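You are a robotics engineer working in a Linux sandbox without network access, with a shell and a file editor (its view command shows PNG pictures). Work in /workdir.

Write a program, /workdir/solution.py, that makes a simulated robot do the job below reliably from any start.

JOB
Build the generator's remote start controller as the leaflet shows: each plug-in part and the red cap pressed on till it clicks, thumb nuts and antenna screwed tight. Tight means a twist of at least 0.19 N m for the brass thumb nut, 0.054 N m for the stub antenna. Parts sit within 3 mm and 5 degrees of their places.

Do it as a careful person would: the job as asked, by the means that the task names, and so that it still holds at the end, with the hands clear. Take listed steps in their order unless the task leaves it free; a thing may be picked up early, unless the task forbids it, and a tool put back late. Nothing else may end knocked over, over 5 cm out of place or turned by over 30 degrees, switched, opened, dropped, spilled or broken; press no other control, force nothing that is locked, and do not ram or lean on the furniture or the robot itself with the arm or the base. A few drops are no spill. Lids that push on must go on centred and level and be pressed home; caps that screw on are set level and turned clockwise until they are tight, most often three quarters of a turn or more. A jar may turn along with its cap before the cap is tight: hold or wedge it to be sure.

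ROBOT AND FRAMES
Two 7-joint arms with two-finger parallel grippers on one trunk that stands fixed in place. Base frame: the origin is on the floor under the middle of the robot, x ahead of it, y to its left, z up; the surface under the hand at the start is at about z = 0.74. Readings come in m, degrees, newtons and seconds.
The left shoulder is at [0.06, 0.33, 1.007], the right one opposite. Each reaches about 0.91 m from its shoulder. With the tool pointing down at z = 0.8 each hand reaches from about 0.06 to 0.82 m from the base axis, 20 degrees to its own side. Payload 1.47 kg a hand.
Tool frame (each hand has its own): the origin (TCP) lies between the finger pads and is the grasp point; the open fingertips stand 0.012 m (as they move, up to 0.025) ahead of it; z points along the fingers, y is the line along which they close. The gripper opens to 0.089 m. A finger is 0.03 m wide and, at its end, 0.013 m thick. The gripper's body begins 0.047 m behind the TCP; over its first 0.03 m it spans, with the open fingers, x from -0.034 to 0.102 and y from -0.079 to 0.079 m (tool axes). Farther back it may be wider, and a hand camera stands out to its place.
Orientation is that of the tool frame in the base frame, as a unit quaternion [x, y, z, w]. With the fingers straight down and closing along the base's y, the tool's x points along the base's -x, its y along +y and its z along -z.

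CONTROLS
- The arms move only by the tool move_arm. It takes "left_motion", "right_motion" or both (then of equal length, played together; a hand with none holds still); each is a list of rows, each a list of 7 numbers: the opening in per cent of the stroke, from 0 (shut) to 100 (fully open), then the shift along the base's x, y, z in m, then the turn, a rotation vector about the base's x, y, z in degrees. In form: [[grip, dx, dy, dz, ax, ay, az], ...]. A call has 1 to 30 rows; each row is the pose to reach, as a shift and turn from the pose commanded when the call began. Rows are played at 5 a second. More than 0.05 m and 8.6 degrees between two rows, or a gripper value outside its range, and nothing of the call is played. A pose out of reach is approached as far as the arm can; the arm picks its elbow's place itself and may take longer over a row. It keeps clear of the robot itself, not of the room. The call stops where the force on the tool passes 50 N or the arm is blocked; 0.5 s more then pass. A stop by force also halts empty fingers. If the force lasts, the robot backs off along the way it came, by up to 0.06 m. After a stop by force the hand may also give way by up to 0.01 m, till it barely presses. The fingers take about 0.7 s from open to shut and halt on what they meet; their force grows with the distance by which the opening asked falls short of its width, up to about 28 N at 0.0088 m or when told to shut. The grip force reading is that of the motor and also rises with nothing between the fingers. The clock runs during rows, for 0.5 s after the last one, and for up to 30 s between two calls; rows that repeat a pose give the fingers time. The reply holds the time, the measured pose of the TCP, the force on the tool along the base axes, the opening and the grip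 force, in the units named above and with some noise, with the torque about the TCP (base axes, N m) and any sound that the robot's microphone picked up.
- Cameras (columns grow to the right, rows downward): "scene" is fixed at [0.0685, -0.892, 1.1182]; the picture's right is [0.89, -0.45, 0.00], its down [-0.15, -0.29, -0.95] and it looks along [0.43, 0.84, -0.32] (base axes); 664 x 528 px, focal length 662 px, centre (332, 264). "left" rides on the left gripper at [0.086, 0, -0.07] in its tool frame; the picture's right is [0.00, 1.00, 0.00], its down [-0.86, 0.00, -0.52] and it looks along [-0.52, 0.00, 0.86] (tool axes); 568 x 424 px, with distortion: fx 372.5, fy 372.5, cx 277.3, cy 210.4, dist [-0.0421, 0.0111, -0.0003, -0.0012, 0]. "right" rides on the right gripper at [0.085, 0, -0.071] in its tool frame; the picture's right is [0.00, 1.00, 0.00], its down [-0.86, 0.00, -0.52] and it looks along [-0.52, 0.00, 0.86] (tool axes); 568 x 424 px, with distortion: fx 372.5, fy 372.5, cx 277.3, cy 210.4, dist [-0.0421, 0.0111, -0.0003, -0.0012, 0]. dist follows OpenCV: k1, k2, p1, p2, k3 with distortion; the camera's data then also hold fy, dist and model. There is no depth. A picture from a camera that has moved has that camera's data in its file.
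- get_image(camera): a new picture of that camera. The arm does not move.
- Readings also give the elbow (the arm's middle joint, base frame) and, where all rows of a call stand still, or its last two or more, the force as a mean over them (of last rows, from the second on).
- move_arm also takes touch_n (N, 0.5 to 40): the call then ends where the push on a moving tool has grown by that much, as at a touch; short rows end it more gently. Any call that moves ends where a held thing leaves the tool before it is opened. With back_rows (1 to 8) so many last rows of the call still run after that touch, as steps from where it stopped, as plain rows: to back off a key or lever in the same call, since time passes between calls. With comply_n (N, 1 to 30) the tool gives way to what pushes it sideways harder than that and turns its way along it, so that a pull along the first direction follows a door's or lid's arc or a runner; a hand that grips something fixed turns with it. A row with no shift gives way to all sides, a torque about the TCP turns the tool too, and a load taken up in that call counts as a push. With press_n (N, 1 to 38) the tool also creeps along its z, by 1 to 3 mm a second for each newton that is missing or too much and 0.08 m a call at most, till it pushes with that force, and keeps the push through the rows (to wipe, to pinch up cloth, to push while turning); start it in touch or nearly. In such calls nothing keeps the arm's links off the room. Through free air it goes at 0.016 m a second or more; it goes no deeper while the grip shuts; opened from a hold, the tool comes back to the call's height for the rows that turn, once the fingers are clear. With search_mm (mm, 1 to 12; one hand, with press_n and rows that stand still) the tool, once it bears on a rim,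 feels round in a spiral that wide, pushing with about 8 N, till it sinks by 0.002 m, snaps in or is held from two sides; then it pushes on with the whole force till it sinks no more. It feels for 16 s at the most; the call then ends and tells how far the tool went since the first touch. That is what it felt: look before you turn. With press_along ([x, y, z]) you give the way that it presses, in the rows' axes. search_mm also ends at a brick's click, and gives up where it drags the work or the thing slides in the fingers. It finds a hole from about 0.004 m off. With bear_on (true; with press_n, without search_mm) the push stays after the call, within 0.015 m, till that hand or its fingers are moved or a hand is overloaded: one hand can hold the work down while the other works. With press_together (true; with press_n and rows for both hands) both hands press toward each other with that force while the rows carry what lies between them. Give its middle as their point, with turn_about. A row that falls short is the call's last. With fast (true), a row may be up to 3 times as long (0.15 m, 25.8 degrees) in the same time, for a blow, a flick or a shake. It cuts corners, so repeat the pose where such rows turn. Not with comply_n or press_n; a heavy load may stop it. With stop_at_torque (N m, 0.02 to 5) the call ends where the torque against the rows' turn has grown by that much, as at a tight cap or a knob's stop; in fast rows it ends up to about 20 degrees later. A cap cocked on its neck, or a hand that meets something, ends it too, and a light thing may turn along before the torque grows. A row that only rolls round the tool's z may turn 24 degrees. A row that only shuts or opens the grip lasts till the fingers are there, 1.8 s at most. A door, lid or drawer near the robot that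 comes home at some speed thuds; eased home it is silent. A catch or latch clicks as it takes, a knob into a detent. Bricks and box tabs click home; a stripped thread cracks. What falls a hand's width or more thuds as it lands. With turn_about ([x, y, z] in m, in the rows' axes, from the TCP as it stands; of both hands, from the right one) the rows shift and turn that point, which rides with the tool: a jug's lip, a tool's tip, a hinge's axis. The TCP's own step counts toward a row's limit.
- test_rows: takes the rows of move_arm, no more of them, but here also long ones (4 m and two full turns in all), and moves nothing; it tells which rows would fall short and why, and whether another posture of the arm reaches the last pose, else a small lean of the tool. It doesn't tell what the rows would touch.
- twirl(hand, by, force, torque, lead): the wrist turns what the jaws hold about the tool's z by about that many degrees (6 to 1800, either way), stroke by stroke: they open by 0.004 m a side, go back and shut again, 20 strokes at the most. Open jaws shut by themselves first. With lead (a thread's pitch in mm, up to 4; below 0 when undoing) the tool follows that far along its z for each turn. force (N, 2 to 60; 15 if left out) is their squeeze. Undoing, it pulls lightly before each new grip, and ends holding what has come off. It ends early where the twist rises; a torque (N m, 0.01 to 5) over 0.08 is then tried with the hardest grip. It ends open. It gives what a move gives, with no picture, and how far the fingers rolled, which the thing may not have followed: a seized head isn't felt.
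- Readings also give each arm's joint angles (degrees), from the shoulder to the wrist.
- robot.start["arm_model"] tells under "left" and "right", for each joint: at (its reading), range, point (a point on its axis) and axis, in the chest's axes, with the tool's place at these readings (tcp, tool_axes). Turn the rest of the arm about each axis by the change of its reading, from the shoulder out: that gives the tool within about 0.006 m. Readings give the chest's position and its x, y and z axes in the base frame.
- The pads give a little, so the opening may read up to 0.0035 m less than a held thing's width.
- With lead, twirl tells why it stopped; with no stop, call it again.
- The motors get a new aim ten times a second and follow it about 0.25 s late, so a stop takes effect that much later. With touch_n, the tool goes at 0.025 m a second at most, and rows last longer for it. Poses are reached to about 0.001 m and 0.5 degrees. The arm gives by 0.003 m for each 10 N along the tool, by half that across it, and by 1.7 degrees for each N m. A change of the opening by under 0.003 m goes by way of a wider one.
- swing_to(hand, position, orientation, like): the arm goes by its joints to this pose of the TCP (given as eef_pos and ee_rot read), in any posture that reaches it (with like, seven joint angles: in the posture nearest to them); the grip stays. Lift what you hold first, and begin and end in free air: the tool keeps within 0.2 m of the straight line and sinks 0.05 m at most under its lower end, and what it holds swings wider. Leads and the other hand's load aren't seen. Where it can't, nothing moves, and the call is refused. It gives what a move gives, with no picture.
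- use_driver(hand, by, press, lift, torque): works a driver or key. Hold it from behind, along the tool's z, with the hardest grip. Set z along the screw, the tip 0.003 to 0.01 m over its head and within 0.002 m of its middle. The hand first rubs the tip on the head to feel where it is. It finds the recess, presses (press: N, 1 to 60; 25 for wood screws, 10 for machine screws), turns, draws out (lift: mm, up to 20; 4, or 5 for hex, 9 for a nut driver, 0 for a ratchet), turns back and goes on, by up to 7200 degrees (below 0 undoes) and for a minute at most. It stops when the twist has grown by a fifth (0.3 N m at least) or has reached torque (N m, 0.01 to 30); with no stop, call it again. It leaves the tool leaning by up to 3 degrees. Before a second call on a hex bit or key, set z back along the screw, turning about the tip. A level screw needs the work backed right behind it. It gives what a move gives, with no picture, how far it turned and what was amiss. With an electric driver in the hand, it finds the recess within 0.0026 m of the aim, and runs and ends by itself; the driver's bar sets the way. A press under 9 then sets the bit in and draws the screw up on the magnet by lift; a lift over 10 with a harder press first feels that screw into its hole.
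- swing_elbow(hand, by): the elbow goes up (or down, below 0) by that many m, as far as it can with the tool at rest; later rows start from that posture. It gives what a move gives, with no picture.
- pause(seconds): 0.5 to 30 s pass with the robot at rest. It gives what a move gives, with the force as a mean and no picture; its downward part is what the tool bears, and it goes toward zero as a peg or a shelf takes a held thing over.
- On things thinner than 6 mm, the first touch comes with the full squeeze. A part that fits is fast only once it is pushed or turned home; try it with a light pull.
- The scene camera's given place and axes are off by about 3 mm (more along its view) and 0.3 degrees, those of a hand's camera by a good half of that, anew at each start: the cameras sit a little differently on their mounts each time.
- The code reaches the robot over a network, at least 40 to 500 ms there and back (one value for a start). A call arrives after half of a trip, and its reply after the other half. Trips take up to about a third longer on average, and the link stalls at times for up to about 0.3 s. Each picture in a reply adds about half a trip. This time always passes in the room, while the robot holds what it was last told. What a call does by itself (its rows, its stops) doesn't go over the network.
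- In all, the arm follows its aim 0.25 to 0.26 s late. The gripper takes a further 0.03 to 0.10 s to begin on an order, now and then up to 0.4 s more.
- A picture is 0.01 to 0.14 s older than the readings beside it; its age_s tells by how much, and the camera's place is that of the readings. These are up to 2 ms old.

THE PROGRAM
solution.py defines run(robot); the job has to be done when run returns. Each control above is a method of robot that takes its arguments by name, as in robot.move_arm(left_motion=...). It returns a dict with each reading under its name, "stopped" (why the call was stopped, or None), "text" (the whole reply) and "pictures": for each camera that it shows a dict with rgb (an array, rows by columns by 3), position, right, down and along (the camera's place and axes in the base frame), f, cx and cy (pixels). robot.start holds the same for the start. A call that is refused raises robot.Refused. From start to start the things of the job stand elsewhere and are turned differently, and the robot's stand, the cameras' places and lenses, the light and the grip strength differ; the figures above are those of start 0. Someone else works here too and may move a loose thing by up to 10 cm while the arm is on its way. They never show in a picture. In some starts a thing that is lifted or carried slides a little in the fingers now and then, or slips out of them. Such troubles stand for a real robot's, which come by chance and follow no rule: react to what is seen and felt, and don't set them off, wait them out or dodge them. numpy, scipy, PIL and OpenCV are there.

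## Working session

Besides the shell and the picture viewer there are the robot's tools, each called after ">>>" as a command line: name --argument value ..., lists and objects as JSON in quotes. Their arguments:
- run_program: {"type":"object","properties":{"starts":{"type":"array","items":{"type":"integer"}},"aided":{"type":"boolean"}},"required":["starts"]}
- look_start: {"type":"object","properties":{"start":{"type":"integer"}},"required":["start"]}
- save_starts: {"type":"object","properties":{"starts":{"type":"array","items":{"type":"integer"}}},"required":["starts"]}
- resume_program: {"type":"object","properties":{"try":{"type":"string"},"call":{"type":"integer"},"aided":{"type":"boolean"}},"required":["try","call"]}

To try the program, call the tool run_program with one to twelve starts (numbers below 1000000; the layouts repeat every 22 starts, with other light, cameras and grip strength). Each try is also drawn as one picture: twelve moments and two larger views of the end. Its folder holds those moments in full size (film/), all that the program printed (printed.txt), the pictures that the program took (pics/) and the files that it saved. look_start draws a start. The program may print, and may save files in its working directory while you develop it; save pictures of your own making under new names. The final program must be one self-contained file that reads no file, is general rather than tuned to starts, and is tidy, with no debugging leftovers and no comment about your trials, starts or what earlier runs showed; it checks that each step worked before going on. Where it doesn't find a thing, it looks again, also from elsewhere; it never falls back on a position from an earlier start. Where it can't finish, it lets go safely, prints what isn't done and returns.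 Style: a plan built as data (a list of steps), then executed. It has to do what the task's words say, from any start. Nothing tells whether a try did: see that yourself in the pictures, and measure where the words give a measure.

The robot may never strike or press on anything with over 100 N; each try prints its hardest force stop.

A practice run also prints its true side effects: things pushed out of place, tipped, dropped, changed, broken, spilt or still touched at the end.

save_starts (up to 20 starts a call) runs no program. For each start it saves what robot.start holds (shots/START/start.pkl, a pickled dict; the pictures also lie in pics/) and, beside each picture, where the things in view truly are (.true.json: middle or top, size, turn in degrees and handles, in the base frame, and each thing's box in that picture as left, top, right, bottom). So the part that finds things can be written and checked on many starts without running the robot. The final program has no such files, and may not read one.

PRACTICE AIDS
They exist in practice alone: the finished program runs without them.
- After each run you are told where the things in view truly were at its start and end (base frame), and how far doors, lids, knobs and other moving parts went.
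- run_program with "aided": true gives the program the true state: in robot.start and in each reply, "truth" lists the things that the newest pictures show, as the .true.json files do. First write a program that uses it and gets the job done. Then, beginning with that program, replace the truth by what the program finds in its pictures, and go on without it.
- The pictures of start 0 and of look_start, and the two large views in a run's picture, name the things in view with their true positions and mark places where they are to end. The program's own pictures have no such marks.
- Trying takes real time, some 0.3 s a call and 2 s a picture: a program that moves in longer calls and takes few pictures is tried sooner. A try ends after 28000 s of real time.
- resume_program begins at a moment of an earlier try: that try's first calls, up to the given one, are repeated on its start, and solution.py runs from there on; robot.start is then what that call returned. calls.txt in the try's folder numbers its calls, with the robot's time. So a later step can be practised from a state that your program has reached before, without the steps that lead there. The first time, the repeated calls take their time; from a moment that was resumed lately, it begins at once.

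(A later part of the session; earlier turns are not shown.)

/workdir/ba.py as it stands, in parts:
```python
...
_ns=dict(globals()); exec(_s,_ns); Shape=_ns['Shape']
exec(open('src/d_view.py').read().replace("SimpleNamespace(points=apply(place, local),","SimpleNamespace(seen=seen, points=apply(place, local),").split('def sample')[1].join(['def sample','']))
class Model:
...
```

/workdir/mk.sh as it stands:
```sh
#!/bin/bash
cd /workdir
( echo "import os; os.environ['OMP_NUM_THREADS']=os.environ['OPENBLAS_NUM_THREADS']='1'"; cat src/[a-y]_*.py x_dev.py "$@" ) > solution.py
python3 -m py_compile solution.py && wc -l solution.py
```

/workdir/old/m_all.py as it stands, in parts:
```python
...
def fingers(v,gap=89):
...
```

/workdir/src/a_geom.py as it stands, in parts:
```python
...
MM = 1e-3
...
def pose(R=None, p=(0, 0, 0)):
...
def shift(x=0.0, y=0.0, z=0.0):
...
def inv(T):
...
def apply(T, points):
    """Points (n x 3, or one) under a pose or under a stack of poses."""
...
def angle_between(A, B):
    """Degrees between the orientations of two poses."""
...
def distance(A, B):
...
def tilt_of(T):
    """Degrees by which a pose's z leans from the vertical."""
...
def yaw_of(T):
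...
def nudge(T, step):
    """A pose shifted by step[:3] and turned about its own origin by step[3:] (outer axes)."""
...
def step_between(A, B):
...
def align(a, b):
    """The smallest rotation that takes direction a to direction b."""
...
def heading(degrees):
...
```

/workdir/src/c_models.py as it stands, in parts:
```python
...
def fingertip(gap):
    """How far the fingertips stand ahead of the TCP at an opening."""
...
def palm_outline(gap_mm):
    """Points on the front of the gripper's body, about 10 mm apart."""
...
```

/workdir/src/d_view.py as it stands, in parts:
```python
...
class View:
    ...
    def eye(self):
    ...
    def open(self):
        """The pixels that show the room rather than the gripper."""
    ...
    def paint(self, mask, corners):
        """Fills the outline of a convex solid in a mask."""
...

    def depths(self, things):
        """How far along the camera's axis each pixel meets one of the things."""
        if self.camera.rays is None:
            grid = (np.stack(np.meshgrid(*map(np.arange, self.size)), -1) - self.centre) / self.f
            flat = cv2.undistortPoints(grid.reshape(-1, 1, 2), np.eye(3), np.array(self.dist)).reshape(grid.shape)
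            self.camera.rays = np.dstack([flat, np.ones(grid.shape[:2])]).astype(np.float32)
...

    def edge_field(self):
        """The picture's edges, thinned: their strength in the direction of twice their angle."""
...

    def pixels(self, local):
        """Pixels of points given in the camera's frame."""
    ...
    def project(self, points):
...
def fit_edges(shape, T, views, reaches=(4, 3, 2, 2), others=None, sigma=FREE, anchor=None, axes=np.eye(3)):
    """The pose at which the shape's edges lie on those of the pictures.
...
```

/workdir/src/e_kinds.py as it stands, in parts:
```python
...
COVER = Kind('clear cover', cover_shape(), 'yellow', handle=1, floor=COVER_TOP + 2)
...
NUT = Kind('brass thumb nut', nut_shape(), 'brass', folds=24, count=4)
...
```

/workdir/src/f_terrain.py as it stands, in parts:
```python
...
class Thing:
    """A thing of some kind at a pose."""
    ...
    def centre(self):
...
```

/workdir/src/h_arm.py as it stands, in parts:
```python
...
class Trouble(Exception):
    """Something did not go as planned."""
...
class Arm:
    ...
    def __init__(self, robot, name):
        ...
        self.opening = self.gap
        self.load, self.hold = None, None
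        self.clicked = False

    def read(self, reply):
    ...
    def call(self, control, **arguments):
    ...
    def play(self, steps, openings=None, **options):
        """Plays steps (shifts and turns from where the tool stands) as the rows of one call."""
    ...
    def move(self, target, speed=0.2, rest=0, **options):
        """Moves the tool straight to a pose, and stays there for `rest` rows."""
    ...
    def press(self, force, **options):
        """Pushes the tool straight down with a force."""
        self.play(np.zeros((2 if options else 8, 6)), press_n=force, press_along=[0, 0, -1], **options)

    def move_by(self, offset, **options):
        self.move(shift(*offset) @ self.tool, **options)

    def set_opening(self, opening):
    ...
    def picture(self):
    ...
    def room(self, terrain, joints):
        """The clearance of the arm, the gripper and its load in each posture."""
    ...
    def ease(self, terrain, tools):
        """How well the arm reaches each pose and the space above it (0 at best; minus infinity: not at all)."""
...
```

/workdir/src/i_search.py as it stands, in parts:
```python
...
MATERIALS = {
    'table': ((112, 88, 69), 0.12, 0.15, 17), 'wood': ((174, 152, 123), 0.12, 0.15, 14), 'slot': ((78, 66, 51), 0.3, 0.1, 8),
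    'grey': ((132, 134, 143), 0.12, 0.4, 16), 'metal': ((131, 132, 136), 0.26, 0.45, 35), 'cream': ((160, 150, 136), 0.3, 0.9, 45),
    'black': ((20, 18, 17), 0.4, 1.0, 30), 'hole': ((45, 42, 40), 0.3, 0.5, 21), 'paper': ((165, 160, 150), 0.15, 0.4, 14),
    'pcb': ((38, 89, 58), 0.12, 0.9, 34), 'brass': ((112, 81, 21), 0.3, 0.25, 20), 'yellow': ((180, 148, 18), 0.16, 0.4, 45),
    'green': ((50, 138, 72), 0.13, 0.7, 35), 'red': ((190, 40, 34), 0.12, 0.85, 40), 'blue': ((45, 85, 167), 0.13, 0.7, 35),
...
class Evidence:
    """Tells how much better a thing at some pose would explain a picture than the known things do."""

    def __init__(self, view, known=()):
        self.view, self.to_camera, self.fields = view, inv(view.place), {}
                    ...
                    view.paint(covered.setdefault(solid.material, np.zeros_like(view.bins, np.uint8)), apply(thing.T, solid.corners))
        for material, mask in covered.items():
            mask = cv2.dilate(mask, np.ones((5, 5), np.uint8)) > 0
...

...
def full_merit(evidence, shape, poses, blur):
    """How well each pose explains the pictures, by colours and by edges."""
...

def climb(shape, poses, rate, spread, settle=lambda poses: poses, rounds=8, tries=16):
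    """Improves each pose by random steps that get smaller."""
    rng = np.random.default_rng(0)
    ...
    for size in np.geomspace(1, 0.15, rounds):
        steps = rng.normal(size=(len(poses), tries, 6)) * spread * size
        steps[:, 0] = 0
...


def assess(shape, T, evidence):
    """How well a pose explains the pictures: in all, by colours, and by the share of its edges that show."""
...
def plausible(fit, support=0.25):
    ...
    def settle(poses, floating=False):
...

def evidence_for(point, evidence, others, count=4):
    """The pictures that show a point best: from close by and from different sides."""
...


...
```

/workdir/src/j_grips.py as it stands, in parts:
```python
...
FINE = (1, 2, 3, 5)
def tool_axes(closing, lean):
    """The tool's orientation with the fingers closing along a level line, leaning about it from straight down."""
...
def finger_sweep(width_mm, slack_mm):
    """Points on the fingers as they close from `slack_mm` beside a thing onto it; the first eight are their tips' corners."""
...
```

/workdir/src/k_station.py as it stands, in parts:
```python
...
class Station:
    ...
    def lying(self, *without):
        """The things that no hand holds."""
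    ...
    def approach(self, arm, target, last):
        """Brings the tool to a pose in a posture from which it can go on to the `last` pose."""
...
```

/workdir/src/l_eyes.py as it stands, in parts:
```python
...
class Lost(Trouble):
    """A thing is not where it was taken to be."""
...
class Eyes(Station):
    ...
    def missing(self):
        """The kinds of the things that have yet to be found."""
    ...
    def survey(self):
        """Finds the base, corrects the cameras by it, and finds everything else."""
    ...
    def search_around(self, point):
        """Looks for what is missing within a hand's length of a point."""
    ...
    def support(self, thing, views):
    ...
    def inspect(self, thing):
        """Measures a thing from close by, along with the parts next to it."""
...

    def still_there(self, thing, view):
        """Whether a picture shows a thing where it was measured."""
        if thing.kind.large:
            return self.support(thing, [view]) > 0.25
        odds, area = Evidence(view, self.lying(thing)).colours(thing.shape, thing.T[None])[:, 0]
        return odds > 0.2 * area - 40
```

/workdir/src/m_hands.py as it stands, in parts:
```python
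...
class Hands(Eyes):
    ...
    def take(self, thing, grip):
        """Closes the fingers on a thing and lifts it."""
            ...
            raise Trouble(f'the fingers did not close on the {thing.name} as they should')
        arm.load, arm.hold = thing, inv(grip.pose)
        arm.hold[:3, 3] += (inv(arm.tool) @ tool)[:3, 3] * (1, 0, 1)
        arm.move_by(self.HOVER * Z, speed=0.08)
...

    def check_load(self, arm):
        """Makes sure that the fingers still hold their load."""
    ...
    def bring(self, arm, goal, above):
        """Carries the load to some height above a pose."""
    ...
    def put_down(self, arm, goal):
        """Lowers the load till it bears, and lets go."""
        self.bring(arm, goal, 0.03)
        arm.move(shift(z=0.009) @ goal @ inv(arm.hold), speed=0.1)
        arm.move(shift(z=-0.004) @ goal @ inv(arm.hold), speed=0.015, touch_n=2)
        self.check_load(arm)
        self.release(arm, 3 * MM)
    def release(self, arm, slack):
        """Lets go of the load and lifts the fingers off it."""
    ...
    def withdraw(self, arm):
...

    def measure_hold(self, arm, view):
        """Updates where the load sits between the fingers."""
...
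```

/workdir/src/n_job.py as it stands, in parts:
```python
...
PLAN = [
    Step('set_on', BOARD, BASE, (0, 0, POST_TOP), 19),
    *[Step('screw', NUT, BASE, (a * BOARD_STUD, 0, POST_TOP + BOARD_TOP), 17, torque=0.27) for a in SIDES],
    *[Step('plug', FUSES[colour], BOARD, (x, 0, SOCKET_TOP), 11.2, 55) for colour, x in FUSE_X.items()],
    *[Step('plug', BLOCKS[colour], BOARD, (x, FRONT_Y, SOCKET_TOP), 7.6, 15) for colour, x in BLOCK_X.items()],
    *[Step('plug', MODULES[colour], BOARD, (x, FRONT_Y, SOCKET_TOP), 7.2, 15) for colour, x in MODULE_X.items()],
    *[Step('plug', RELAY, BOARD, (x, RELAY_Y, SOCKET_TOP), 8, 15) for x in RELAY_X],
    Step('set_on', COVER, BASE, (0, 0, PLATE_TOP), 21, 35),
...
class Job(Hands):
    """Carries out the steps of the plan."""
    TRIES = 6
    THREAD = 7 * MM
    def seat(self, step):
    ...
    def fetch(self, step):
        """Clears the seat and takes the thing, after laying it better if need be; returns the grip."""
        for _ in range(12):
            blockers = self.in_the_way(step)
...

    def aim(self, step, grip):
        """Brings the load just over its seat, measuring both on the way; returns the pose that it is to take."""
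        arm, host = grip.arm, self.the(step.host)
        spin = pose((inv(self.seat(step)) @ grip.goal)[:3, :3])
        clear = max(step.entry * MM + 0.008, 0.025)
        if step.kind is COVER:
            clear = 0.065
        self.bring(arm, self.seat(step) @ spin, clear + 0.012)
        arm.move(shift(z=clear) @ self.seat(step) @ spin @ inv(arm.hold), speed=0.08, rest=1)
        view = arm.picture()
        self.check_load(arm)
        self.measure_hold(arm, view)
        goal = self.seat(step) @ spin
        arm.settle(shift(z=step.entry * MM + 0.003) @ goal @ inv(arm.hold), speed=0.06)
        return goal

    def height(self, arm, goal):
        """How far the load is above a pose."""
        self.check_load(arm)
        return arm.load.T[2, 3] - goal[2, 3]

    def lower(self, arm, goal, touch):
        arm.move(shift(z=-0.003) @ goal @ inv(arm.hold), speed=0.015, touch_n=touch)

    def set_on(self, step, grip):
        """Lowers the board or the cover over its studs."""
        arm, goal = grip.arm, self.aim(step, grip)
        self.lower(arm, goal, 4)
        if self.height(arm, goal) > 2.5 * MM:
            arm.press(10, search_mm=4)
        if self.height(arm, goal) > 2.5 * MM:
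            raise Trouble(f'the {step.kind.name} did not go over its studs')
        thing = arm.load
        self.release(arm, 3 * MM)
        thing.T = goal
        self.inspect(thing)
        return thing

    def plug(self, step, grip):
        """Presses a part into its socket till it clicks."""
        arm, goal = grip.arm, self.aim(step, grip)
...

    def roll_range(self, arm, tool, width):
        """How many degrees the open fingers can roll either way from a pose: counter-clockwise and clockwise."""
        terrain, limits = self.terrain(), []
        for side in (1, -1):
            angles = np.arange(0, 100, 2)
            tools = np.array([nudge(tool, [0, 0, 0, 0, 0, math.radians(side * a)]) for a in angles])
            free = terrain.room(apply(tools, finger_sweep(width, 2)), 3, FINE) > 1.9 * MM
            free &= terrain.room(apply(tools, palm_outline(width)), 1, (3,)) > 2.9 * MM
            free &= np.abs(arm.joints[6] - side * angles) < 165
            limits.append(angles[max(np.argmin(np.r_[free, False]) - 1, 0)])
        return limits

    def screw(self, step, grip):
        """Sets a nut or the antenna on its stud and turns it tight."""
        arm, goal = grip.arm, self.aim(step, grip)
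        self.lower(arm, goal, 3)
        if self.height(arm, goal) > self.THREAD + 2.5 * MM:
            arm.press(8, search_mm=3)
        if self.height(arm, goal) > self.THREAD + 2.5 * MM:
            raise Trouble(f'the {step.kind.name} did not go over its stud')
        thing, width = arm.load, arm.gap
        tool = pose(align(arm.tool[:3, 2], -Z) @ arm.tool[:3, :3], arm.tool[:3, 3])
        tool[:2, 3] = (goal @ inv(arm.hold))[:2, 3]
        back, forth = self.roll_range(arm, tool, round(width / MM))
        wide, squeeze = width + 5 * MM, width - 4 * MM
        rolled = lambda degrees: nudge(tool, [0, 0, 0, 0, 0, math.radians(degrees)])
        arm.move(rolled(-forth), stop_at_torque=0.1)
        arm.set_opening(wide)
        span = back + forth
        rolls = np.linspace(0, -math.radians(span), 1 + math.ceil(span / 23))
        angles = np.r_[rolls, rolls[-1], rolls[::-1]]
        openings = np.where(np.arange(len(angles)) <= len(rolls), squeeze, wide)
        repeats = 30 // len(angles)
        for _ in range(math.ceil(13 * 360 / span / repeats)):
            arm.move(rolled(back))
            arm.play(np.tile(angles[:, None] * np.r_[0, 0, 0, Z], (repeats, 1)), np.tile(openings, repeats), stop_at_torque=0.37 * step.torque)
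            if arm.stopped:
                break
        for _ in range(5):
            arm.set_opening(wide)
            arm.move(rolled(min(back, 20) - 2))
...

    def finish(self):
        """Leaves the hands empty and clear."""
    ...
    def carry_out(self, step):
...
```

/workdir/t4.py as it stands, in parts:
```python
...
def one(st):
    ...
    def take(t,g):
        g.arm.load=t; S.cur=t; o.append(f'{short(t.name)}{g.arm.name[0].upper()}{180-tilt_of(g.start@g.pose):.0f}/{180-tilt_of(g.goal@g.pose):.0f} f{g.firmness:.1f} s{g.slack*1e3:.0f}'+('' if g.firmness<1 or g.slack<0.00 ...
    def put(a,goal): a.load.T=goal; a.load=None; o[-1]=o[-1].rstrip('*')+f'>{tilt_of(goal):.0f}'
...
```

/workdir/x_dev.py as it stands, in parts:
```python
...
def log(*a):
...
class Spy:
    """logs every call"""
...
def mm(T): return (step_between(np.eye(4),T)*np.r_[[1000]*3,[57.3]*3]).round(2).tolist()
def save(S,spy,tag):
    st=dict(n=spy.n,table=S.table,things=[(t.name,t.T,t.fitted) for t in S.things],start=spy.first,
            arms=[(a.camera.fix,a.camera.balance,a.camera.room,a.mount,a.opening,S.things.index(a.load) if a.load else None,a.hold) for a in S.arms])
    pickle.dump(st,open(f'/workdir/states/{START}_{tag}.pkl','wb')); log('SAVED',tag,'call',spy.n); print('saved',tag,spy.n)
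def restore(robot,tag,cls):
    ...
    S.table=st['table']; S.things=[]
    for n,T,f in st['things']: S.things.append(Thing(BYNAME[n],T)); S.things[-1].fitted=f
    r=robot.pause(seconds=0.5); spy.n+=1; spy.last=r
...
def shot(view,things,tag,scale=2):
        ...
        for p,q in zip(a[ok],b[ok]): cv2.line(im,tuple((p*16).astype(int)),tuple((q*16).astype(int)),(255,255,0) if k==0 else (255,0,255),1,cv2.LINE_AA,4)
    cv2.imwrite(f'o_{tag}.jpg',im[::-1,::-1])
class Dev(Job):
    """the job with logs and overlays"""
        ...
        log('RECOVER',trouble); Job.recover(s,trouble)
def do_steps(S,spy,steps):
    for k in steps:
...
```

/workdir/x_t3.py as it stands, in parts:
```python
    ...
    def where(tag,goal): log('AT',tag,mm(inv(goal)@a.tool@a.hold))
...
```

```bash
cd /workdir; python3 - <<'E'
def sub(f,a,b):
    s=open(f).read(); assert s.count(a)==1,(f,a,s.count(a)); open(f,'w').write(s.replace(a,b))
def between(f,a,b,new):
    s=open(f).read(); i=s.index(a); j=s.index(b,i) if b else len(s); open(f,'w').write(s[:i]+new+s[j:])
f='src/d_view.py'
between(f,"    def depths(self, things):","    def edge_field",'''    def depths(self, placed):
        """How far along the camera's axis each pixel meets one of the placed solids."""
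        if self.camera.rays is None:
            grid = (np.stack(np.meshgrid(*map(np.arange, self.size)), -1) - self.centre) / self.f
            flat = cv2.undistortPoints(grid.reshape(-1, 1, 2), np.eye(3), np.array(self.dist)).reshape(grid.shape)
            self.camera.rays = np.dstack([flat, np.ones(grid.shape[:2])]).astype(np.float32)
        depths, to_camera = np.full(self.rgb.shape[:2], 9, np.float32), inv(self.place)
        for solid, T in placed:
            T = to_camera @ T
            uv = self.pixels(apply(T, solid.corners))
            (u0, v0), (u1, v1) = np.clip([uv.min(0), uv.max(0) + 2], 0, self.size).astype(int)
            normals = solid.normals @ T[:3, :3].T
            slopes = np.einsum('nk,vuk->nvu', normals.astype(np.float32), self.camera.rays[v0:v1, u0:u1]) + np.float32(1e-9)
            meets = np.float32(solid.offsets + normals @ T[:3, 3])[:, None, None] / slopes
            enters, leaves = np.where(slopes < 0, meets, 0).max(0), np.where(slopes > 0, meets, 9).min(0)
            np.minimum(depths[v0:v1, u0:u1], np.where(enters < leaves, enters, 9), out=depths[v0:v1, u0:u1])
        return depths

''')
f='src/i_search.py'
between(f,"    def __init__(self, view, known=()):","        for material, mask in covered",'''    def __init__(self, view, known=(), in_hand=False):
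        self.view, self.to_camera, self.fields = view, inv(view.place), {}
        placed = [(solid, thing.T) for thing in known for solid in thing.shape.solids if solid.material in MATERIALS] + view.gripper.placed
        self.depths = np.where(view.open | in_hand, view.depths([pair for pair in placed if not pair[0].flat]) + 1.5 * MM, 0).ravel()
        explained, covered = view.camera.room[view.bins], {}
        for solid, T in placed:
            view.paint(covered.setdefault(solid.material, np.zeros_like(view.bins, np.uint8)), apply(T, solid.corners))
''')
sub(f,"settle=lambda poses: poses, rounds=8, tries=16):\n    \"\"\"Improves each pose by random steps that get smaller.\"\"\"","settle=lambda poses: poses, rounds=8, tries=16, axes=np.eye(3)):\n    \"\"\"Improves each pose by random steps along and about some axes, which get smaller.\"\"\"")
sub(f,"rng.normal(size=(len(poses), tries, 6)) * spread * size","rng.normal(size=(len(poses), tries, 6)) * spread * size @ np.kron(np.eye(2), axes.T)")
sub(f,"def evidence_for(",'''def locate_held(shape, T, evidence, axes):
    """The pose of a thing between the fingers, whose frame has the given axes: near T, unless it has clearly slid."""
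    views, freedom = [e.view for e in evidence], np.array([MM, 0.1 * MM, MM, 0.002, 0.04, 0.002])
    poses = np.array([T] * 24)
    for blur, size, kept in ((3, 4, 24), (3, 2, 12), (1, 0.7, 6)):
        poses, scores = climb(shape, poses[:kept], lambda trials: full_merit(evidence, shape, trials, blur), size * freedom, axes=axes)
        poses = poses[np.argsort(-scores)]
    near, slid = (assess(shape, fit_edges(shape, start, views, reaches, None, sigma, axes=axes), evidence) for start, reaches, sigma in (
        (T, (4, 3, 2, 2), (1 * MM, 0.3 * MM, 0.4 * MM, 0.01, 0.03, 0.01)), (poses[0], (2, 2, 2), (1 * MM, 0.3 * MM, 1 * MM, 0.01, 0.03, 0.01))))
    return slid if slid.support > near.support + 0.08 and slid.merit > near.merit else near


def evidence_for(''')
f='src/l_eyes.py'
between(f,"    def still_there",None,'''    def still_there(self, thing, view):
        """Whether a picture shows a thing where it was measured, as far as it can show it."""
        if thing.kind.large:
            return self.support(thing, [view]) > 0.25
        fit = assess(thing.shape, thing.T, [Evidence(view, self.lying(thing))])
        return fit.area < 120 or plausible(fit, 0.15)

    def rise(self, thing, seat, view):
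        """How far a picture shows a part above its seat, or None if it is not there."""
        evidence, rises = [Evidence(view, self.lying(thing))], np.arange(-1, 18, 0.5) * MM
        poses = np.array([shift(z=rise) @ seat for rise in rises])
        best = full_merit(evidence, thing.shape, poses, 2).argmax()
        return rises[best] if plausible(assess(thing.shape, poses[best], evidence), 0.12) else None
''')
f='src/m_hands.py'
between(f,"    def measure_hold",None,'''    def measure_hold(self, arm):
        """Looks where the load sits between the fingers."""
        view, thing = arm.picture(), arm.load
        self.check_load(arm)
        fit = locate_held(thing.shape, thing.T, [Evidence(view, self.lying(), in_hand=True)], arm.tool[:3, :3])
        arm.hold, thing.T = inv(arm.tool) @ fit.T, fit.T
''')
sub(f,"arm.load, arm.hold = thing, inv(grip.pose)\n","arm.load, arm.hold, arm.source = thing, inv(grip.pose), grip.start\n")
sub(f,"""        self.bring(arm, goal, 0.03)
        arm.move(shift(z=0.009) @ goal @ inv(arm.hold), speed=0.1)
        arm.move(shift(z=-0.004) @ goal @ inv(arm.hold), speed=0.015, touch_n=2)
""","""        self.bring(arm, goal, 0.035)
        self.measure_hold(arm)
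        arm.move(shift(z=-0.005) @ goal @ inv(arm.hold), speed=0.02, touch_n=2)
""")
sub('src/h_arm.py',"self.load, self.hold = None, None","self.load = self.hold = self.source = None")
f='src/n_job.py'
sub(f,"SOCKET_TOP), 7.6, 15)","SOCKET_TOP), 8, 15)")
sub(f,"TRIES = 6","TRIES = 8")
sub(f,"for _ in range(12):","for _ in range(8):")
between(f,"    def aim(self","    def roll_range",'''    def aim(self, step, grip):
        """Brings the load just over its seat, measuring it on the way; returns the pose that it is to take."""
        arm = grip.arm
        goal = self.seat(step) @ pose((inv(self.seat(step)) @ grip.goal)[:3, :3])
        clear = 0.065 if step.kind is COVER else max(step.entry * MM + 0.012, 0.025)
        self.bring(arm, goal, clear + 0.012)
        for _ in range(3):
            aimed = shift(z=clear) @ goal
            arm.move(aimed @ inv(arm.hold), speed=0.08, rest=1)
            self.measure_hold(arm)
            if distance(arm.load.T, aimed) < 2.5 * MM and angle_between(arm.load.T, aimed) < 4:
                break
        arm.settle(shift(z=step.entry * MM + 0.003) @ goal @ inv(arm.hold), speed=0.06, touch_n=8 if step.kind is COVER else None)
        return goal

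    def height(self, arm, goal):
        """How far the load is above a pose."""
        self.check_load(arm)
        return arm.load.T[2, 3] - goal[2, 3]

    def start(self, step, grip, depth, force):
        """Lowers the load into or over what takes it, feeling about if need be, till it is within `depth` of its seat."""
        arm, arm.clicked = grip.arm, False
        for _ in range(3):
            goal = self.aim(step, grip)
            arm.move(shift(z=-0.003) @ goal @ inv(arm.hold), speed=0.015, touch_n=3.5)
            if self.height(arm, goal) > depth and not arm.clicked:
                arm.press(force, search_mm=4)
            if self.height(arm, goal) <= depth or arm.clicked:
                return goal
            self.withdraw(arm)
        raise Trouble(f'the {step.kind.name} did not find its seat')

    def set_on(self, step, grip):
        """Lowers the board or the cover over its studs."""
        thing, goal = grip.arm.load, self.start(step, grip, 2.5 * MM, 10)
        self.release(grip.arm, 3 * MM)
        thing.T = goal
        self.inspect(thing)
        if distance(thing.T, goal) > 2.5 * MM or angle_between(thing.T, goal) > 2:
            raise Trouble(f'the {thing.name} is not in its place')
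        return thing

    def plug(self, step, grip):
        """Presses a part into its socket till it clicks."""
        arm, thing = grip.arm, grip.arm.load
        goal = self.start(step, grip, (step.entry - 2.5) * MM, 10)
        for force in (15, 22, 30):
            if not arm.clicked:
                arm.press(force)
        self.release(arm, 2 * MM)
        for _ in range(3):
            rise = self.rise(thing, goal, arm.picture())
            if rise is None:
                raise Lost(thing)
            thing.T = shift(z=rise * (not arm.clicked)) @ goal
            if arm.clicked and rise < 2.5 * MM:
                return thing
            self.push_home(arm, thing)
        raise Trouble(f'the {thing.name} did not click')

    def push_home(self, arm, thing):
        """Presses on the top of a part with the shut fingers."""
        top = apply(thing.T, thing.shape.high * Z)
        tools = np.array([pose(thing.T[:3, :3] @ tool_axes(heading(yaw), 0), top + fingertip(0) * Z) for yaw in range(0, 360, 90)])
        tool = tools[np.argmax(arm.ease(self.terrain(), tools) - angle_between(tools, arm.tool) / 360)]
        arm.set_opening(0)
        self.approach(arm, shift(z=0.035) @ tool, tool)
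        arm.move(shift(z=-0.004) @ tool, speed=0.02, touch_n=4)
        for force in (20, 35):
            arm.press(force)
            if arm.clicked:
                break
        arm.opening = 0.04
        self.withdraw(arm)

''')
between(f,"    def roll_range","    def finish",'''    def roll_range(self, arm, tool, width):
        """How many degrees the open fingers can roll either way from a pose: counter-clockwise and clockwise."""
        terrain, limits = self.terrain(), []
        for side in (1, -1):
            angles = np.arange(0, 86, 2)
            tools = np.array([nudge(tool, [0, 0, 0, 0, 0, math.radians(side * a)]) for a in angles])
            free = terrain.room(apply(tools, finger_sweep(width, 2)), 3, FINE) > 1.9 * MM
            free &= terrain.room(apply(tools, palm_outline(width)), 1, (3,)) > 2.9 * MM
            free &= np.abs(arm.joints[6] - side * angles) < 165
            limits.append(angles[max(np.argmin(np.r_[free, False]) - 1, 0)])
        return limits

    def run_down(self, arm, step, goal):
        """Turns a nut down its stud in strokes as long as the room beside it allows, and then tight."""
        width = arm.gap
        wide, squeeze = width + 5 * MM, width - 4 * MM
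        upright = align(arm.tool[:3, 2], -Z) @ arm.tool[:3, :3]
        tools = [pose(upright, goal[:3, 3] + (fingertip(width) + tips * MM) * Z) for tips in (4, 6, 8)]
        tool = max(tools, key=lambda tool: min(sum(self.roll_range(arm, tool, round(width / MM))), 60))
        back, forth = self.roll_range(arm, tool, round(width / MM))
        span = max(back + forth, 16)
        rolls = np.linspace(0, -math.radians(span), 1 + math.ceil(span / 23))
        angles = np.r_[rolls, rolls[-1], rolls[::-1]]
        openings = np.where(np.arange(len(angles)) <= len(rolls), squeeze, wide)
        repeats = 30 // len(angles)
        arm.move(nudge(arm.tool, [0, 0, 0, 0, 0, -math.radians(forth)]), stop_at_torque=0.1)
        arm.set_opening(wide)
        for _ in range(math.ceil(12 * 360 / span / repeats)):
            arm.move(nudge(tool, [0, 0, 0, 0, 0, math.radians(back)]))
            arm.play(np.tile(angles[:, None] * np.r_[0, 0, 0, Z], (repeats, 1)), np.tile(openings, repeats), stop_at_torque=0.1)
            if arm.stopped:
                for _ in range(2):
                    arm.set_opening(wide)
                    arm.move(nudge(tool, [0, 0, 0, 0, 0, math.radians(min(back, 20) - 2)]))
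                    if arm.tighten(min(span, 40) - 6, step.torque):
                        return True
        return False

    def screw(self, step, grip):
        """Sets a nut or the antenna on its stud and turns it tight."""
        arm, thing = grip.arm, grip.arm.load
        goal, width = self.start(step, grip, self.THREAD + 2.5 * MM, 8), arm.gap
        try:
            if thing.kind is NUT:
                tight = self.run_down(arm, step, goal)
            else:
                tight = any(arm.tighten(1500, step.torque, lead=0.7) for _ in range(5))
        finally:
            arm.load, thing.T = None, goal
            arm.set_opening(width + 6 * MM)
            self.withdraw(arm)
        rise = self.rise(thing, goal, arm.picture())
        if rise is None:
            raise Lost(thing)
        if rise > 2.5 * MM or not tight:
            raise Trouble(f'the {thing.name} did not get tight')
        return thing

    def recover(self, trouble):
        """Gets the hands empty and clear after some trouble, and looks for what has gone missing."""
        if isinstance(trouble, Lost):
            self.things.remove(trouble.thing)
        for arm in self.arms:
            if arm.tool[2, 3] < self.table + 0.2:
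                self.withdraw(arm)
            if arm.load:
                self.check_load(arm)
                self.put_down(arm, arm.source)
        if isinstance(trouble, Lost):
            self.search_around(np.r_[trouble.thing.centre[:2], self.table])

''')
f='src/h_arm.py'
sub(f,"np.zeros((2 if options else 8, 6))","np.zeros((2 if options else 5, 6))")
sub(f,"    def move_by(",'''    def tighten(self, degrees, torque, **options):
        """Turns what is between the fingers clockwise; tells whether the twist rose to the torque."""
        self.call('twirl', hand=self.name, by=degrees, force=15, torque=torque, **options)
        return 'rose to the torque' in self.text

    def move_by(''')
E
sed -n '/def roll_range/,/def run_down/p' src/n_job.py | head -3; grep -h "twirl" runs/019_start4/log.txt | tail -2 | cut -c1-400; grep -h "twirl" runs/0[01]*/log.txt | grep -i lead | tail -2 | cut -c1-500
```

```text
    def roll_range(self, arm, tool, width):
        """How many degrees the open fingers can roll either way from a pose: counter-clockwise and clockwise."""
        terrain, limits = self.terrain(), []
95 twirl l 230.6 {'by': 360, 'force': 15, 'torque': 0.25, 'lead': 0.3} p [544.6, 87.6, 809.8] F [-0.8, -0.9, -0.1] T [0.0, 0.01, -0.02] g 37.9 0.0 fingers rolled: 360.0 strokes: 4
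104 twirl l 270.4 {'by': 360, 'force': 15, 'torque': 0.25, 'lead': 0.3} p [544.6, 87.0, 809.5] F [0.5, -0.2, 0.7] T [0.04, 0.01, 0.0] g 37.3 0.0 fingers rolled: 360.0 strokes: 4
```

```bash
cd /workdir; grep -h "twirl" runs/01[0-9]*/log.txt | tail -6 | sed -E 's/p \[.*\] g/g/' | cut -c1-330; grep -n "sat\|stop_at" runs/019_start20/log.txt | sed -n '1,3p;14,18p' | cut -c1-260
```

```text
266 twirl l 703.5 {'by': 34, 'force': 15, 'torque': 0.27} g 38.1 0.0 fingers rolled: 1.0 strokes: 2 stopped: the twist at the wrist rose to the torque asked for
372 twirl l 856.3 {'by': 34, 'force': 15, 'torque': 0.085} g 15.4 0.0 fingers rolled: 34.0 strokes: 1
375 twirl l 867.5 {'by': 34, 'force': 15, 'torque': 0.085} g 15.4 0.0 fingers rolled: 34.0 strokes: 1
378 twirl l 875.3 {'by': 34, 'force': 15, 'torque': 0.085} g 15.4 0.0 fingers rolled: 34.0 strokes: 1
381 twirl l 883.5 {'by': 34, 'force': 15, 'torque': 0.085} g 15.4 0.1 fingers rolled: 34.0 strokes: 1
384 twirl l 891.6 {'by': 34, 'force': 15, 'torque': 0.085} g 15.3 0.1 fingers rolled: 34.0 strokes: 1
231:189 move_ l 389.6 {'stop_at_torque': 0.1, 'n': 13, 'to': [0, 0.6, 0.2, 0.0, 0.2, -0.6, -98.0]} p [596.8, -79.6, 889.2] F [-4.6, 0.7, 0.1] T [0.03, 0.05, -0.03] g 9.7 27.7
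234:192 move_ l 395.7 {'stop_at_torque': 0.031, 'n': 21, 'to': [17, 0.0, 0.0, 0.0, 0.0, 0.0, 0.0]} p [596.3, -79.2, 889.5] F [-2.4, -0.7, 1.4] T [-0.01, 0.04, 0.02] g 10.0 10.8 left hand out of reach, approached as far as the arm can: row 2 (row 2: joint 7 at 
236:194 move_ l 397.9 {'stop_at_torque': 0.031, 'n': 21, 'to': [17, 0.0, 0.0, 0.0, 0.0, 0.0, 0.0]} p [596.0, -79.3, 889.1] F [-2.0, -1.5, 0.0] T [-0.03, 0.03, 0.0] g 10.2 17.4 left hand out of reach, approached as far as the arm can: row 2 (row 2: joint 7 at i
258:216 move_ l 424.9 {'stop_at_torque': 0.031, 'n': 21, 'to': [17, 0.0, 0.0, 0.0, 0.0, 0.0, 0.0]} p [596.0, -78.5, 888.5] F [-2.2, -1.9, 0.8] T [-0.04, 0.05, 0.03] g 10.1 17.5 left hand out of reach, approached as far as the arm can: row 2 (row 2: joint 7 at 
260:218 move_ l 427.6 {'stop_at_torque': 0.031, 'n': 21, 'to': [17, 0.0, 0.0, 0.0, 0.0, 0.0, 0.0]} p [596.1, -78.2, 888.5] F [-1.7, -1.3, 0.1] T [-0.04, 0.01, 0.01] g 10.1 17.2 left hand out of reach, approached as far as the arm can: row 2 (row 2: joint 7 at 
262:220 move_ l 430.3 {'stop_at_torque': 0.031, 'n': 21, 'to': [17, 0.0, 0.0, 0.0, 0.0, 0.0, 0.0]} p [596.3, -77.9, 888.5] F [-2.2, -1.8, 0.3] T [-0.03, 0.0, -0.04] g 10.0 17.1 left hand out of reach, approached as far as the arm can: row 2 (row 2: joint 7 at 
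264:222 move_ l 432.5 {'stop_at_torque': 0.031, 'n': 21, 'to': [17, 0.0, 0.0, 0.0, 0.0, 0.0, 0.0]} p [596.0, -77.8, 888.4] F [-2.5, -2.4, -0.1] T [-0.02, 0.03, 0.02] g 10.0 16.8 left hand out of reach, approached as far as the arm can: row 2 (row 2: joint 7 at
266:224 move_ l 435.3 {'stop_at_torque': 0.031, 'n': 21, 'to': [17, 0.0, 0.0, 0.0, 0.0, 0.0, 0.0]} p [596.2, -77.9, 888.5] F [-4.2, 2.6, 1.7] T [0.04, 0.04, -0.01] g 9.6 17.2 left hand out of reach, approached as far as the arm can: row 2 (row 2: joint 7 at it
```

```bash
cd /workdir; python3 - <<'E'
def between(f,a,b,new):
    s=open(f).read(); i=s.index(a); j=s.index(b,i) if b else len(s); open(f,'w').write(s[:i]+new+s[j:])
between('x_dev.py','class Dev(Job):','def do_steps','''def vs_truth(spy,thing):
    c=[t for t in spy.truth or () if t['name']==thing.name]
    if not c: return ''
    t=min(c,key=lambda t:np.linalg.norm(t['centre']-thing.centre))
    return f"TRUTH d {((thing.centre-t['centre'])*1e3).round(1).tolist()} tilt {tilt_of(thing.T):.0f}/{t['tilt']} yaw {yaw_of(thing.T):.0f}/{t['yaw']:.0f}"
class Dev(Job):
    """the job with logs and overlays"""
    def n(s): return s.left.robot.n
    def vs(s,thing): return vs_truth(s.left.robot,thing)
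    def inspect(s,thing):
        T=thing.T; t0=time.process_time()
        try: Job.inspect(s,thing)
        finally:
            sup=s.support(thing,thing.views) if thing.kind.large else assess(thing.shape,thing.T,[Evidence(v,s.lying(thing)) for v in thing.views]).support
            log('INSPECT',thing.name,'at',(thing.centre*1e3).round().tolist(),'tilt',round(float(tilt_of(thing.T)),1),'moved',round(float(distance(T,thing.T))*1e3,1),'support',round(float(sup),2),'cpu',round(time.process_time()-t0),s.vs(thing))
            for k,v in enumerate(thing.views): shot(v,[thing],f'{s.n():03d}_insp{k}')
    def take(s,thing,grip):
        log('TAKE',thing.name,grip.arm.name,'tilt',round(180-float(tilt_of(grip.start@grip.pose))),round(180-float(tilt_of(grip.goal@grip.pose))),'firm',round(grip.firmness,2),'slack',grip.slack,'width',grip.width,'goal',mm(grip.goal)[:3],round(float(tilt_of(grip.goal))))
        Job.take(s,thing,grip)
    def still_there(s,thing,view):
        ok=Job.still_there(s,thing,view)
        if not thing.kind.large:
            f=assess(thing.shape,thing.T,[Evidence(view,s.lying(thing))]); log('THERE',ok,round(float(f.area)),round(float(f.odds),1),round(float(f.support),2),s.vs(thing))
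        else: log('THERE',ok,round(s.support(thing,[view]),2),s.vs(thing))
        return ok
    def rise(s,thing,seat,view):
        r=Job.rise(s,thing,seat,view); t=Thing(thing.kind,shift(z=r or 0)@seat)
        f=assess(t.shape,t.T,[Evidence(view,s.lying(thing))]); log('RISE',r if r is None else round(r*1e3,1),round(float(f.area)),round(float(f.odds),1),round(float(f.support),2),s.vs(t))
        shot(view,[t],f'{s.n():03d}_rise'); return r
    def measure_hold(s,arm):
        h=arm.hold; pic=arm.picture; views=[]
        arm.picture=lambda:(views.append(pic()),views[-1])[1]
        try: Job.measure_hold(s,arm)
        finally: del arm.picture
        t=arm.load; f=assess(t.shape,t.T,[Evidence(views[0],s.lying(),True)])
        log('HOLD',(step_between(h@shift(*t.shape.middle),arm.hold@shift(*t.shape.middle))*np.r_[[1000]*3,[57.3]*3]).round(1).tolist(),round(float(f.area)),round(float(f.odds),1),round(float(f.support),2),s.vs(t)); shot(views[0],[t],f'{s.n():03d}_hold')
    def height(s,arm,goal):
        h=Job.height(s,arm,goal); log('HEIGHT',round(h*1e3,1),'off',((arm.load.T[:2,3]-goal[:2,3])*1e3).round(1)); return h
    def release(s,arm,slack):
        log('RELEASE',arm.load.name,mm(arm.tool@arm.hold)); Job.release(s,arm,slack)
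    def recover(s,trouble):
        log('RECOVER',trouble); Job.recover(s,trouble)
''')
s=open('x_dev.py').read()
s=s.replace("[(t.name,t.T,t.fitted) for t in S.things]","[(t.name,t.T,t.fitted) for t in S.things]").replace("S.things[-1].fitted=f","S.things[-1].fitted=S.things[-1].sure=f")
s=s.replace("    cv2.imwrite(f'o_{tag}.jpg',im[::-1,::-1])","""    c=((view.project(things[0].centre)+0.5)*scale).astype(int); h=150 if not things[0].kind.large else 2000
    cv2.imwrite(f'o_{tag}.jpg',im[max(c[1]-h,0):max(c[1]+h,10),max(c[0]-h,0):max(c[0]+h,10)][::-1,::-1] if 0<c[0]<1100 and 0<c[1]<840 else im)""")
open('x_dev.py','w').write(s)
s=open('t4.py').read().replace("g.arm.load=t;","g.arm.load=t;")
E
cat > x_all.py <<'E'
@guarded
def run(robot):
    spy=Spy(robot); spy.first=robot.start; S=Dev(spy); k=-1
    try:
        S.survey(); log('SURVEYED',spy.last['time_s'],'cpu',round(time.process_time()),'missing',[k.name for k in S.missing()]); save(S,spy,'s-1')
        for k,step in enumerate(PLAN):
            log('=== STEP',k,step.kind.name,'cpu',round(time.process_time())); S.carry_out(step); save(S,spy,f's{k}')
        print('ALL DONE')
    except Trouble as e: log('GAVE UP',e); print('GAVE UP',k,e)
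    S.finish()
E
sed -i "s/; print('saved',tag,spy.n)//" x_dev.py; ./mk.sh x_all.py; time python3 t4.py 2>&1 | cut -c1-600
```

```text
2379 solution.py
Still running in the background as job /tmp/bash_jobs.1000/b214ae7dbb8a (pid 6808).
```

```bash
cat /tmp/bash_jobs.1000/b214ae7dbb8a/stdout | sed -E 's/ \| cc[LR][0-9/]+ f1\.[0-9] s[0-9]\*//; s/ s([0-9])/s\1/g; s/ \| /|/g' | sort -n | cut -c1-420; cat /tmp/bash_jobs.1000/b214ae7dbb8a/stderr
```

```text
0 btnR0/0 f1.7s6>0|btnL0/0 f1.7s6>0|ybfL62/25 f0.5s6|gbfR57/30 f0.8s5|rbfL2/2 f1.2s6>87|rbfL2/2 f1.3s6>87|rbfL2/2 f1.3s6>87|rbfL2/2 f1.3s6>87|rbfL2/2 f1.3s6>87|rbfL2/2 f1.3s6>87|rbfL2/2 f1.3s6>87|rbfL2/2 f1.3s6>87|!!! the red blade fuse could not be laid so as to be gripped|bbfR0/0 f0.8s5>87|bbfR2/2 f1.3s6>87|bbfR52/35 f0.5s6|otbR0/0 f1.7s6>90|otbR35/55 f1.5s6>0|crL5/5 f1.4s5>90|crL30/60 f1.5s6>0 122
1 btnR0/0 f1.7s6>0|ybfR52/35 f0.8s6|gbfR35/55 f1.0s2|rbfR57/30 f0.6s6|bbfL42/45 f0.7s6|otbR30/60 f1.5s6>0|btnR16/20 f1.6s6>0 47
2 btnR0/0 f1.7s6>0|ybfR0/0 f0.2s6>87|ybfR2/2 f1.3s6>87|ybfR57/30 f0.6s6|gbfR47/40 f0.6s6|rbfR52/35 f0.5s6|bbfR52/35 f0.5s6|gtbL0/0 f1.5s6>90|gtbL30/60 f1.3s6>0|otbR0/0 f1.7s3>90|otbR30/60 f1.5s6>0|crR30/60 f1.4s6>0|btnL10/10 f1.7s6>0|btnL6/30 f1.6s6>0 76
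3 btnL10/10 f1.7s6>0|btnL20/20 f1.6s6>0|ybfR2/2 f1.2s6>87|ybfR62/25 f0.6s6|gbfR2/2 f0.7s3>87|gbfR37/50 f0.7s6|rbfR3/3 f0.7s3>87|rbfR57/30 f0.6s6|bbfR62/25 f0.6s6|otbR0/0 f1.4s6>90|otbR30/60 f1.5s6>0|rtmR15/55 f1.6s5>0|crR5/5 f1.2s6>90|crR30/60 f1.4s6>0|rmcR0/0 f1.7s6>0 85
4 btnR0/0 f1.7s6>0|ybfR32/55 f0.9s3|gbfR32/55 f0.7s6|rbfR37/50 f0.5s6|bbfR52/35 f0.7s2 20
5 btnR0/0 f1.7s6>0|rtmR0/0 f1.7s6>0|ybfL42/42 f0.7s6>87|ybfL2/2 f1.3s6>87|ybfL2/2 f1.3s6>87|ybfL2/2 f1.3s6>87|ybfL2/2 f1.3s6>87|ybfL2/2 f1.3s6>87|ybfL2/2 f1.3s6>87|ybfL2/2 f1.3s6>87|!!! the yellow blade fuse could not be laid so as to be gripped|gbfR47/40 f0.6s6|rbfR52/35 f0.8s6|bbfR0/0 f0.9s6>87|bbfR62/25 f0.6s6|gtbR5/5 f1.6s6>90|gtbR40/50 f1.5s6>0|otbR0/0 f0.7s6|bwmR0/0 f1.1s2>0|crR30/60 f1.5s6>0|btnL36/0 f0.9s5|bt
6 btnR0/0 f1.7s6>0|crL5/5 f1.7s6>0|ybfR23/23 f0.5s6>87|ybfR62/25 f0.6s6|gbfR15/15 f0.1s6>87|gbfR47/40 f0.6s6|rbfR32/55 f0.5s6|bbfR32/55 f0.9s6|bwmR60/30 f0.9s6>0|crR5/5 f1.5s6>90|crR30/60 f1.4s6>0|btnL20/20 f1.6s6>0|btnL0/0 f1.7s6>0|btnR30/30 f1.5s6>0|saR60/60 f1.6s6>0 93
7 crR0/0 f1.7s3>0|btnL10/10 f1.7s6>0|ybfR0/0 f0.7s6>87|ybfR62/25 f0.6s6|gbfL42/45 f0.6s6|rbfR32/55 f0.5s6|bbfR2/2 f1.2s6>87|bbfR62/25 f0.6s6|otbL0/0 f1.2s6>90|otbL30/60 f1.3s6>0|crR0/0 f1.5s6>90|crR30/60 f1.4s6>0|btnR19/40 f1.5s3>0|btnL16/20 f1.6s6>0 86
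8 btnR0/0 f1.7s6>0|crR0/0 f1.7s6>0|ybfR2/2 f1.3s6>87|ybfR62/25 f0.6s6|gbfR42/45 f0.8s2|rbfR2/2 f1.2s6>87|rbfR62/25 f0.6s6|bbfR2/2 f1.3s6>87|bbfR62/25 f0.6s6|gtbR30/60 f0.7s6>0|rmcL0/0 f1.7s6>0|btnR10/30 f1.4s5>0|btnL6/30 f1.6s6>0 94
9 btnR0/0 f1.7s6>0|crR0/0 f1.7s6>0|ybfR0/0 f0.3s3>87|ybfR62/25 f0.6s6|otbL15/15 f1.4s6>0|gbfR42/45 f0.6s6|rbfR52/35 f0.8s6|bbfR62/25 f0.6s6|gtbR0/0 f1.6s2>90|gtbR30/60 f1.3s6>0|crR0/0 f1.6s6>90|crR30/60 f1.4s6>0|crR30/60 f1.5s6>0|btnR60/30 f0.8s6>0|saL0/0 f1.7s6>0|saR0/0 f1.7s6>0 127
10 btnR0/0 f1.7s6>0|rmcR0/0 f1.7s6>0|ybfL47/40 f0.6s5|gbfR47/40 f0.6s6|rbfL2/2 f1.3s6>87|rbfL57/30 f0.6s6|bbfR42/45 f0.6s5|bwmR9/55 f1.5s6>0|crL5/5 f1.3s6>90|crL30/60 f1.4s6>0|btnL0/0 f1.4s6>180|btnL0/0 f1.6s6>180|btnL0/0 f1.6s6>180|btnL0/0 f1.6s6>180|btnL0/0 f1.6s6>180|btnL0/0 f1.6s6>180|btnL0/0 f1.6s6>180|btnL0/0 f1.6s6>180|!!! the brass thumb nut could not be laid so as to be gripped 92
11 btnR0/0 f1.7s6>0|btnL0/0 f1.7s6>0|btnR0/0 f1.7s6>0|crR0/0 f1.7s6>0|ybfR42/45 f0.6s2|rbfR52/35 f0.6s6|bbfR32/55 f0.8s6|gtbL0/0 f1.3s6>180|gtbL30/60 f1.3s6>90|gtbL35/55 f1.6s6>0|crR60/30 f1.5s6>90|crR30/60 f1.5s6>0 94
12 rmcR0/0 f1.7s6>0|btnL0/0 f1.7s6>0|crR0/0 f1.7s6>0|ybfR62/25 f0.6s6|gbfR0/0 f1.3s6>87|gbfR32/55 f0.7s6|rbfR2/2 f1.3s6>87|rbfR62/25 f0.6s6|bbfR32/55 f0.5s6|rtmR0/0 f1.5s2|crR30/60 f1.4s6>0 63
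13 btnL10/10 f1.7s6>0|ybfR32/55 f1.0s6|gbfR15/15 f0.1s6>87|gbfR57/30 f0.6s6|rbfR2/2 f1.2s6>87|rbfR62/25 f0.6s6|bbfR0/0 f0.2s5>87|bbfR62/25 f0.6s6|otbR0/0 f1.7s6>90|otbR30/60 f1.5s6>0|btnL0/0 f1.6s6>180|btnL0/0 f1.6s6>180|btnL0/0 f1.6s6>180|btnL0/0 f1.6s6>180|btnL0/0 f1.6s6>180|btnL0/0 f1.6s6>180|btnL0/0 f1.6s6>180|btnL0/0 f1.6s6>180|!!! the brass thumb nut could not be laid so as to be gripped|btnL0/0 f1.7s5>180|btnL
14 rmcR0/0 f1.7s6>0|btnR0/0 f1.7s6>0|ybfR57/30 f0.6s3|gbfR52/35 f0.5s6|rbfR0/0 f0.5s6>87|rbfR52/35 f0.5s6|bbfR0/0 f0.6s3>87|bbfR52/35 f0.8s6|gtbR35/55 f1.3s6>90|gtbR30/60 f1.5s6>0|crL15/15 f1.6s6>90|crR0/0 f1.6s6>90|crL40/50 f1.3s6>0|crL30/60 f1.4s6>0|crR30/60 f1.4s6>0|btnL36/0 f0.7s6|saL0/0 f1.7s6>0|saR30/30 f1.7s6>0 117
15 ybfR0/0 f0.8s6>87|ybfR57/30 f0.8s6|gbfR57/30 f0.9s2|rbfR2/2 f1.3s6>87|rbfR62/25 f0.6s6|bbfL0/0 f0.8s6>87|bbfL2/2 f1.3s6>87|bbfL2/2 f1.3s6>87|bbfL2/2 f1.3s6>87|bbfL2/2 f1.3s6>87|bbfL2/2 f1.3s6>87|bbfL2/2 f1.3s6>87|bbfL2/2 f1.3s6>87|!!! the blue blade fuse could not be laid so as to be gripped|gtbR60/15 f0.8s5|bwmR0/0 f1.0s6|crR0/0 f1.5s6>90|crR30/60 f1.4s6>0|saL10/10 f1.6s6>0|saR30/30 f1.7s6>0 115
16 ybfR0/0 f0.4s6>87|ybfR62/25 f0.6s6|gbfL0/0 f0.5s6>87|gbfL37/50 f0.7s6|rbfL2/2 f1.3s6>87|rbfL52/35 f0.5s6|bbfR57/30 f0.8s6|gtbL20/20 f1.4s6>90|gtbR55/35 f1.2s6>0|rtmL0/0 f0.9s6>178|rtmL0/0 f1.1s6>178|rtmL0/0 f1.1s6>178|rtmL0/0 f1.1s6>178|rtmL0/0 f1.1s6>178|rtmL0/0 f1.1s6>178|rtmL0/0 f1.1s6>178|rtmL0/0 f1.1s6>178|!!! the red timer module could not be laid so as to be gripped|crR30/60 f1.4s6>0 103
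17 btnR16/20 f1.6s6>0|ybfL0/0 f0.6s6>87|ybfL2/2 f1.3s6>87|ybfL62/25 f0.6s6|gbfR42/45 f0.6s6|rbfR57/30 f0.6s6|bbfR32/55 f0.6s6|rmcR60/30 f1.5s6>90|rmcR30/60 f1.7s6>0 58
18 btnR0/0 f1.7s6>0|rmcL0/0 f1.7s6>0|btnR10/30 f1.4s6>0|btnL20/20 f1.6s6>0|ybfR2/2 f1.4s6>87|ybfR62/25 f0.6s6|gbfR37/50 f0.7s6|rbfR12/12 f1.0s6>87|rbfR62/25 f0.6s6|bbfR52/35 f0.8s6|crL50/40 f1.2s6>90|crL30/60 f1.5s6>0|missing brass thumb nut|saL0/0 f1.7s6>0 91
19 ybfR2/2 f1.3s6>87|ybfR52/35 f0.5s6|gbfR0/0 f0.6s5>87|gbfR62/25 f0.6s6|rbfR2/2 f1.3s5>87|rbfR62/25 f0.6s6|bbfR2/2 f1.3s6>87|bbfR62/25 f0.6s6|gtbR0/0 f1.6s6>90|gtbR30/60 f1.3s6>0|rtmR0/0 f1.6s2|crR30/60 f1.5s6>0|btnL10/10 f1.7s6>0 53
20 btnR0/0 f1.7s6>0|btnL10/30 f1.6s6>0|bwmR0/0 f1.7s6>0|ybfR2/2 f1.3s6>87|ybfR52/35 f0.5s6|gbfL0/0 f0.5s6>87|gbfL47/40 f0.6s6|rbfR62/25 f0.6s6|bbfR0/0 f0.8s6>87|bbfR57/30 f0.6s6|gtbR55/35 f1.2s3>0|rtmR10/10 f1.6s3>0|btnL0/0 f1.7s3>90|btnL60/30 f0.9s6>0 72
21 btnR0/0 f1.7s6>0|rmcL0/0 f1.7s6>0|rtmL0/0 f1.7s6>0|ybfR2/2 f1.5s6>87|ybfR57/30 f0.6s6|gbfR7/7 f1.2s6>87|gbfR62/25 f0.6s6|rbfR32/55 f0.5s6|bbfR52/35 f0.5s6|gtbR0/0 f1.0s6>180|gtbR30/60 f1.3s6>90|gtbR40/50 f1.6s6>0|bwmR49/15 f0.7s6|crL30/60 f1.2s6>0|btnL18/20 f0.6s6>0|btnR60/30 f0.8s6>0|saR30/60 f0.5s6>0 117
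2379 solution.py

real	17m9.975s
user	31m5.396s
sys	1m36.015s
```

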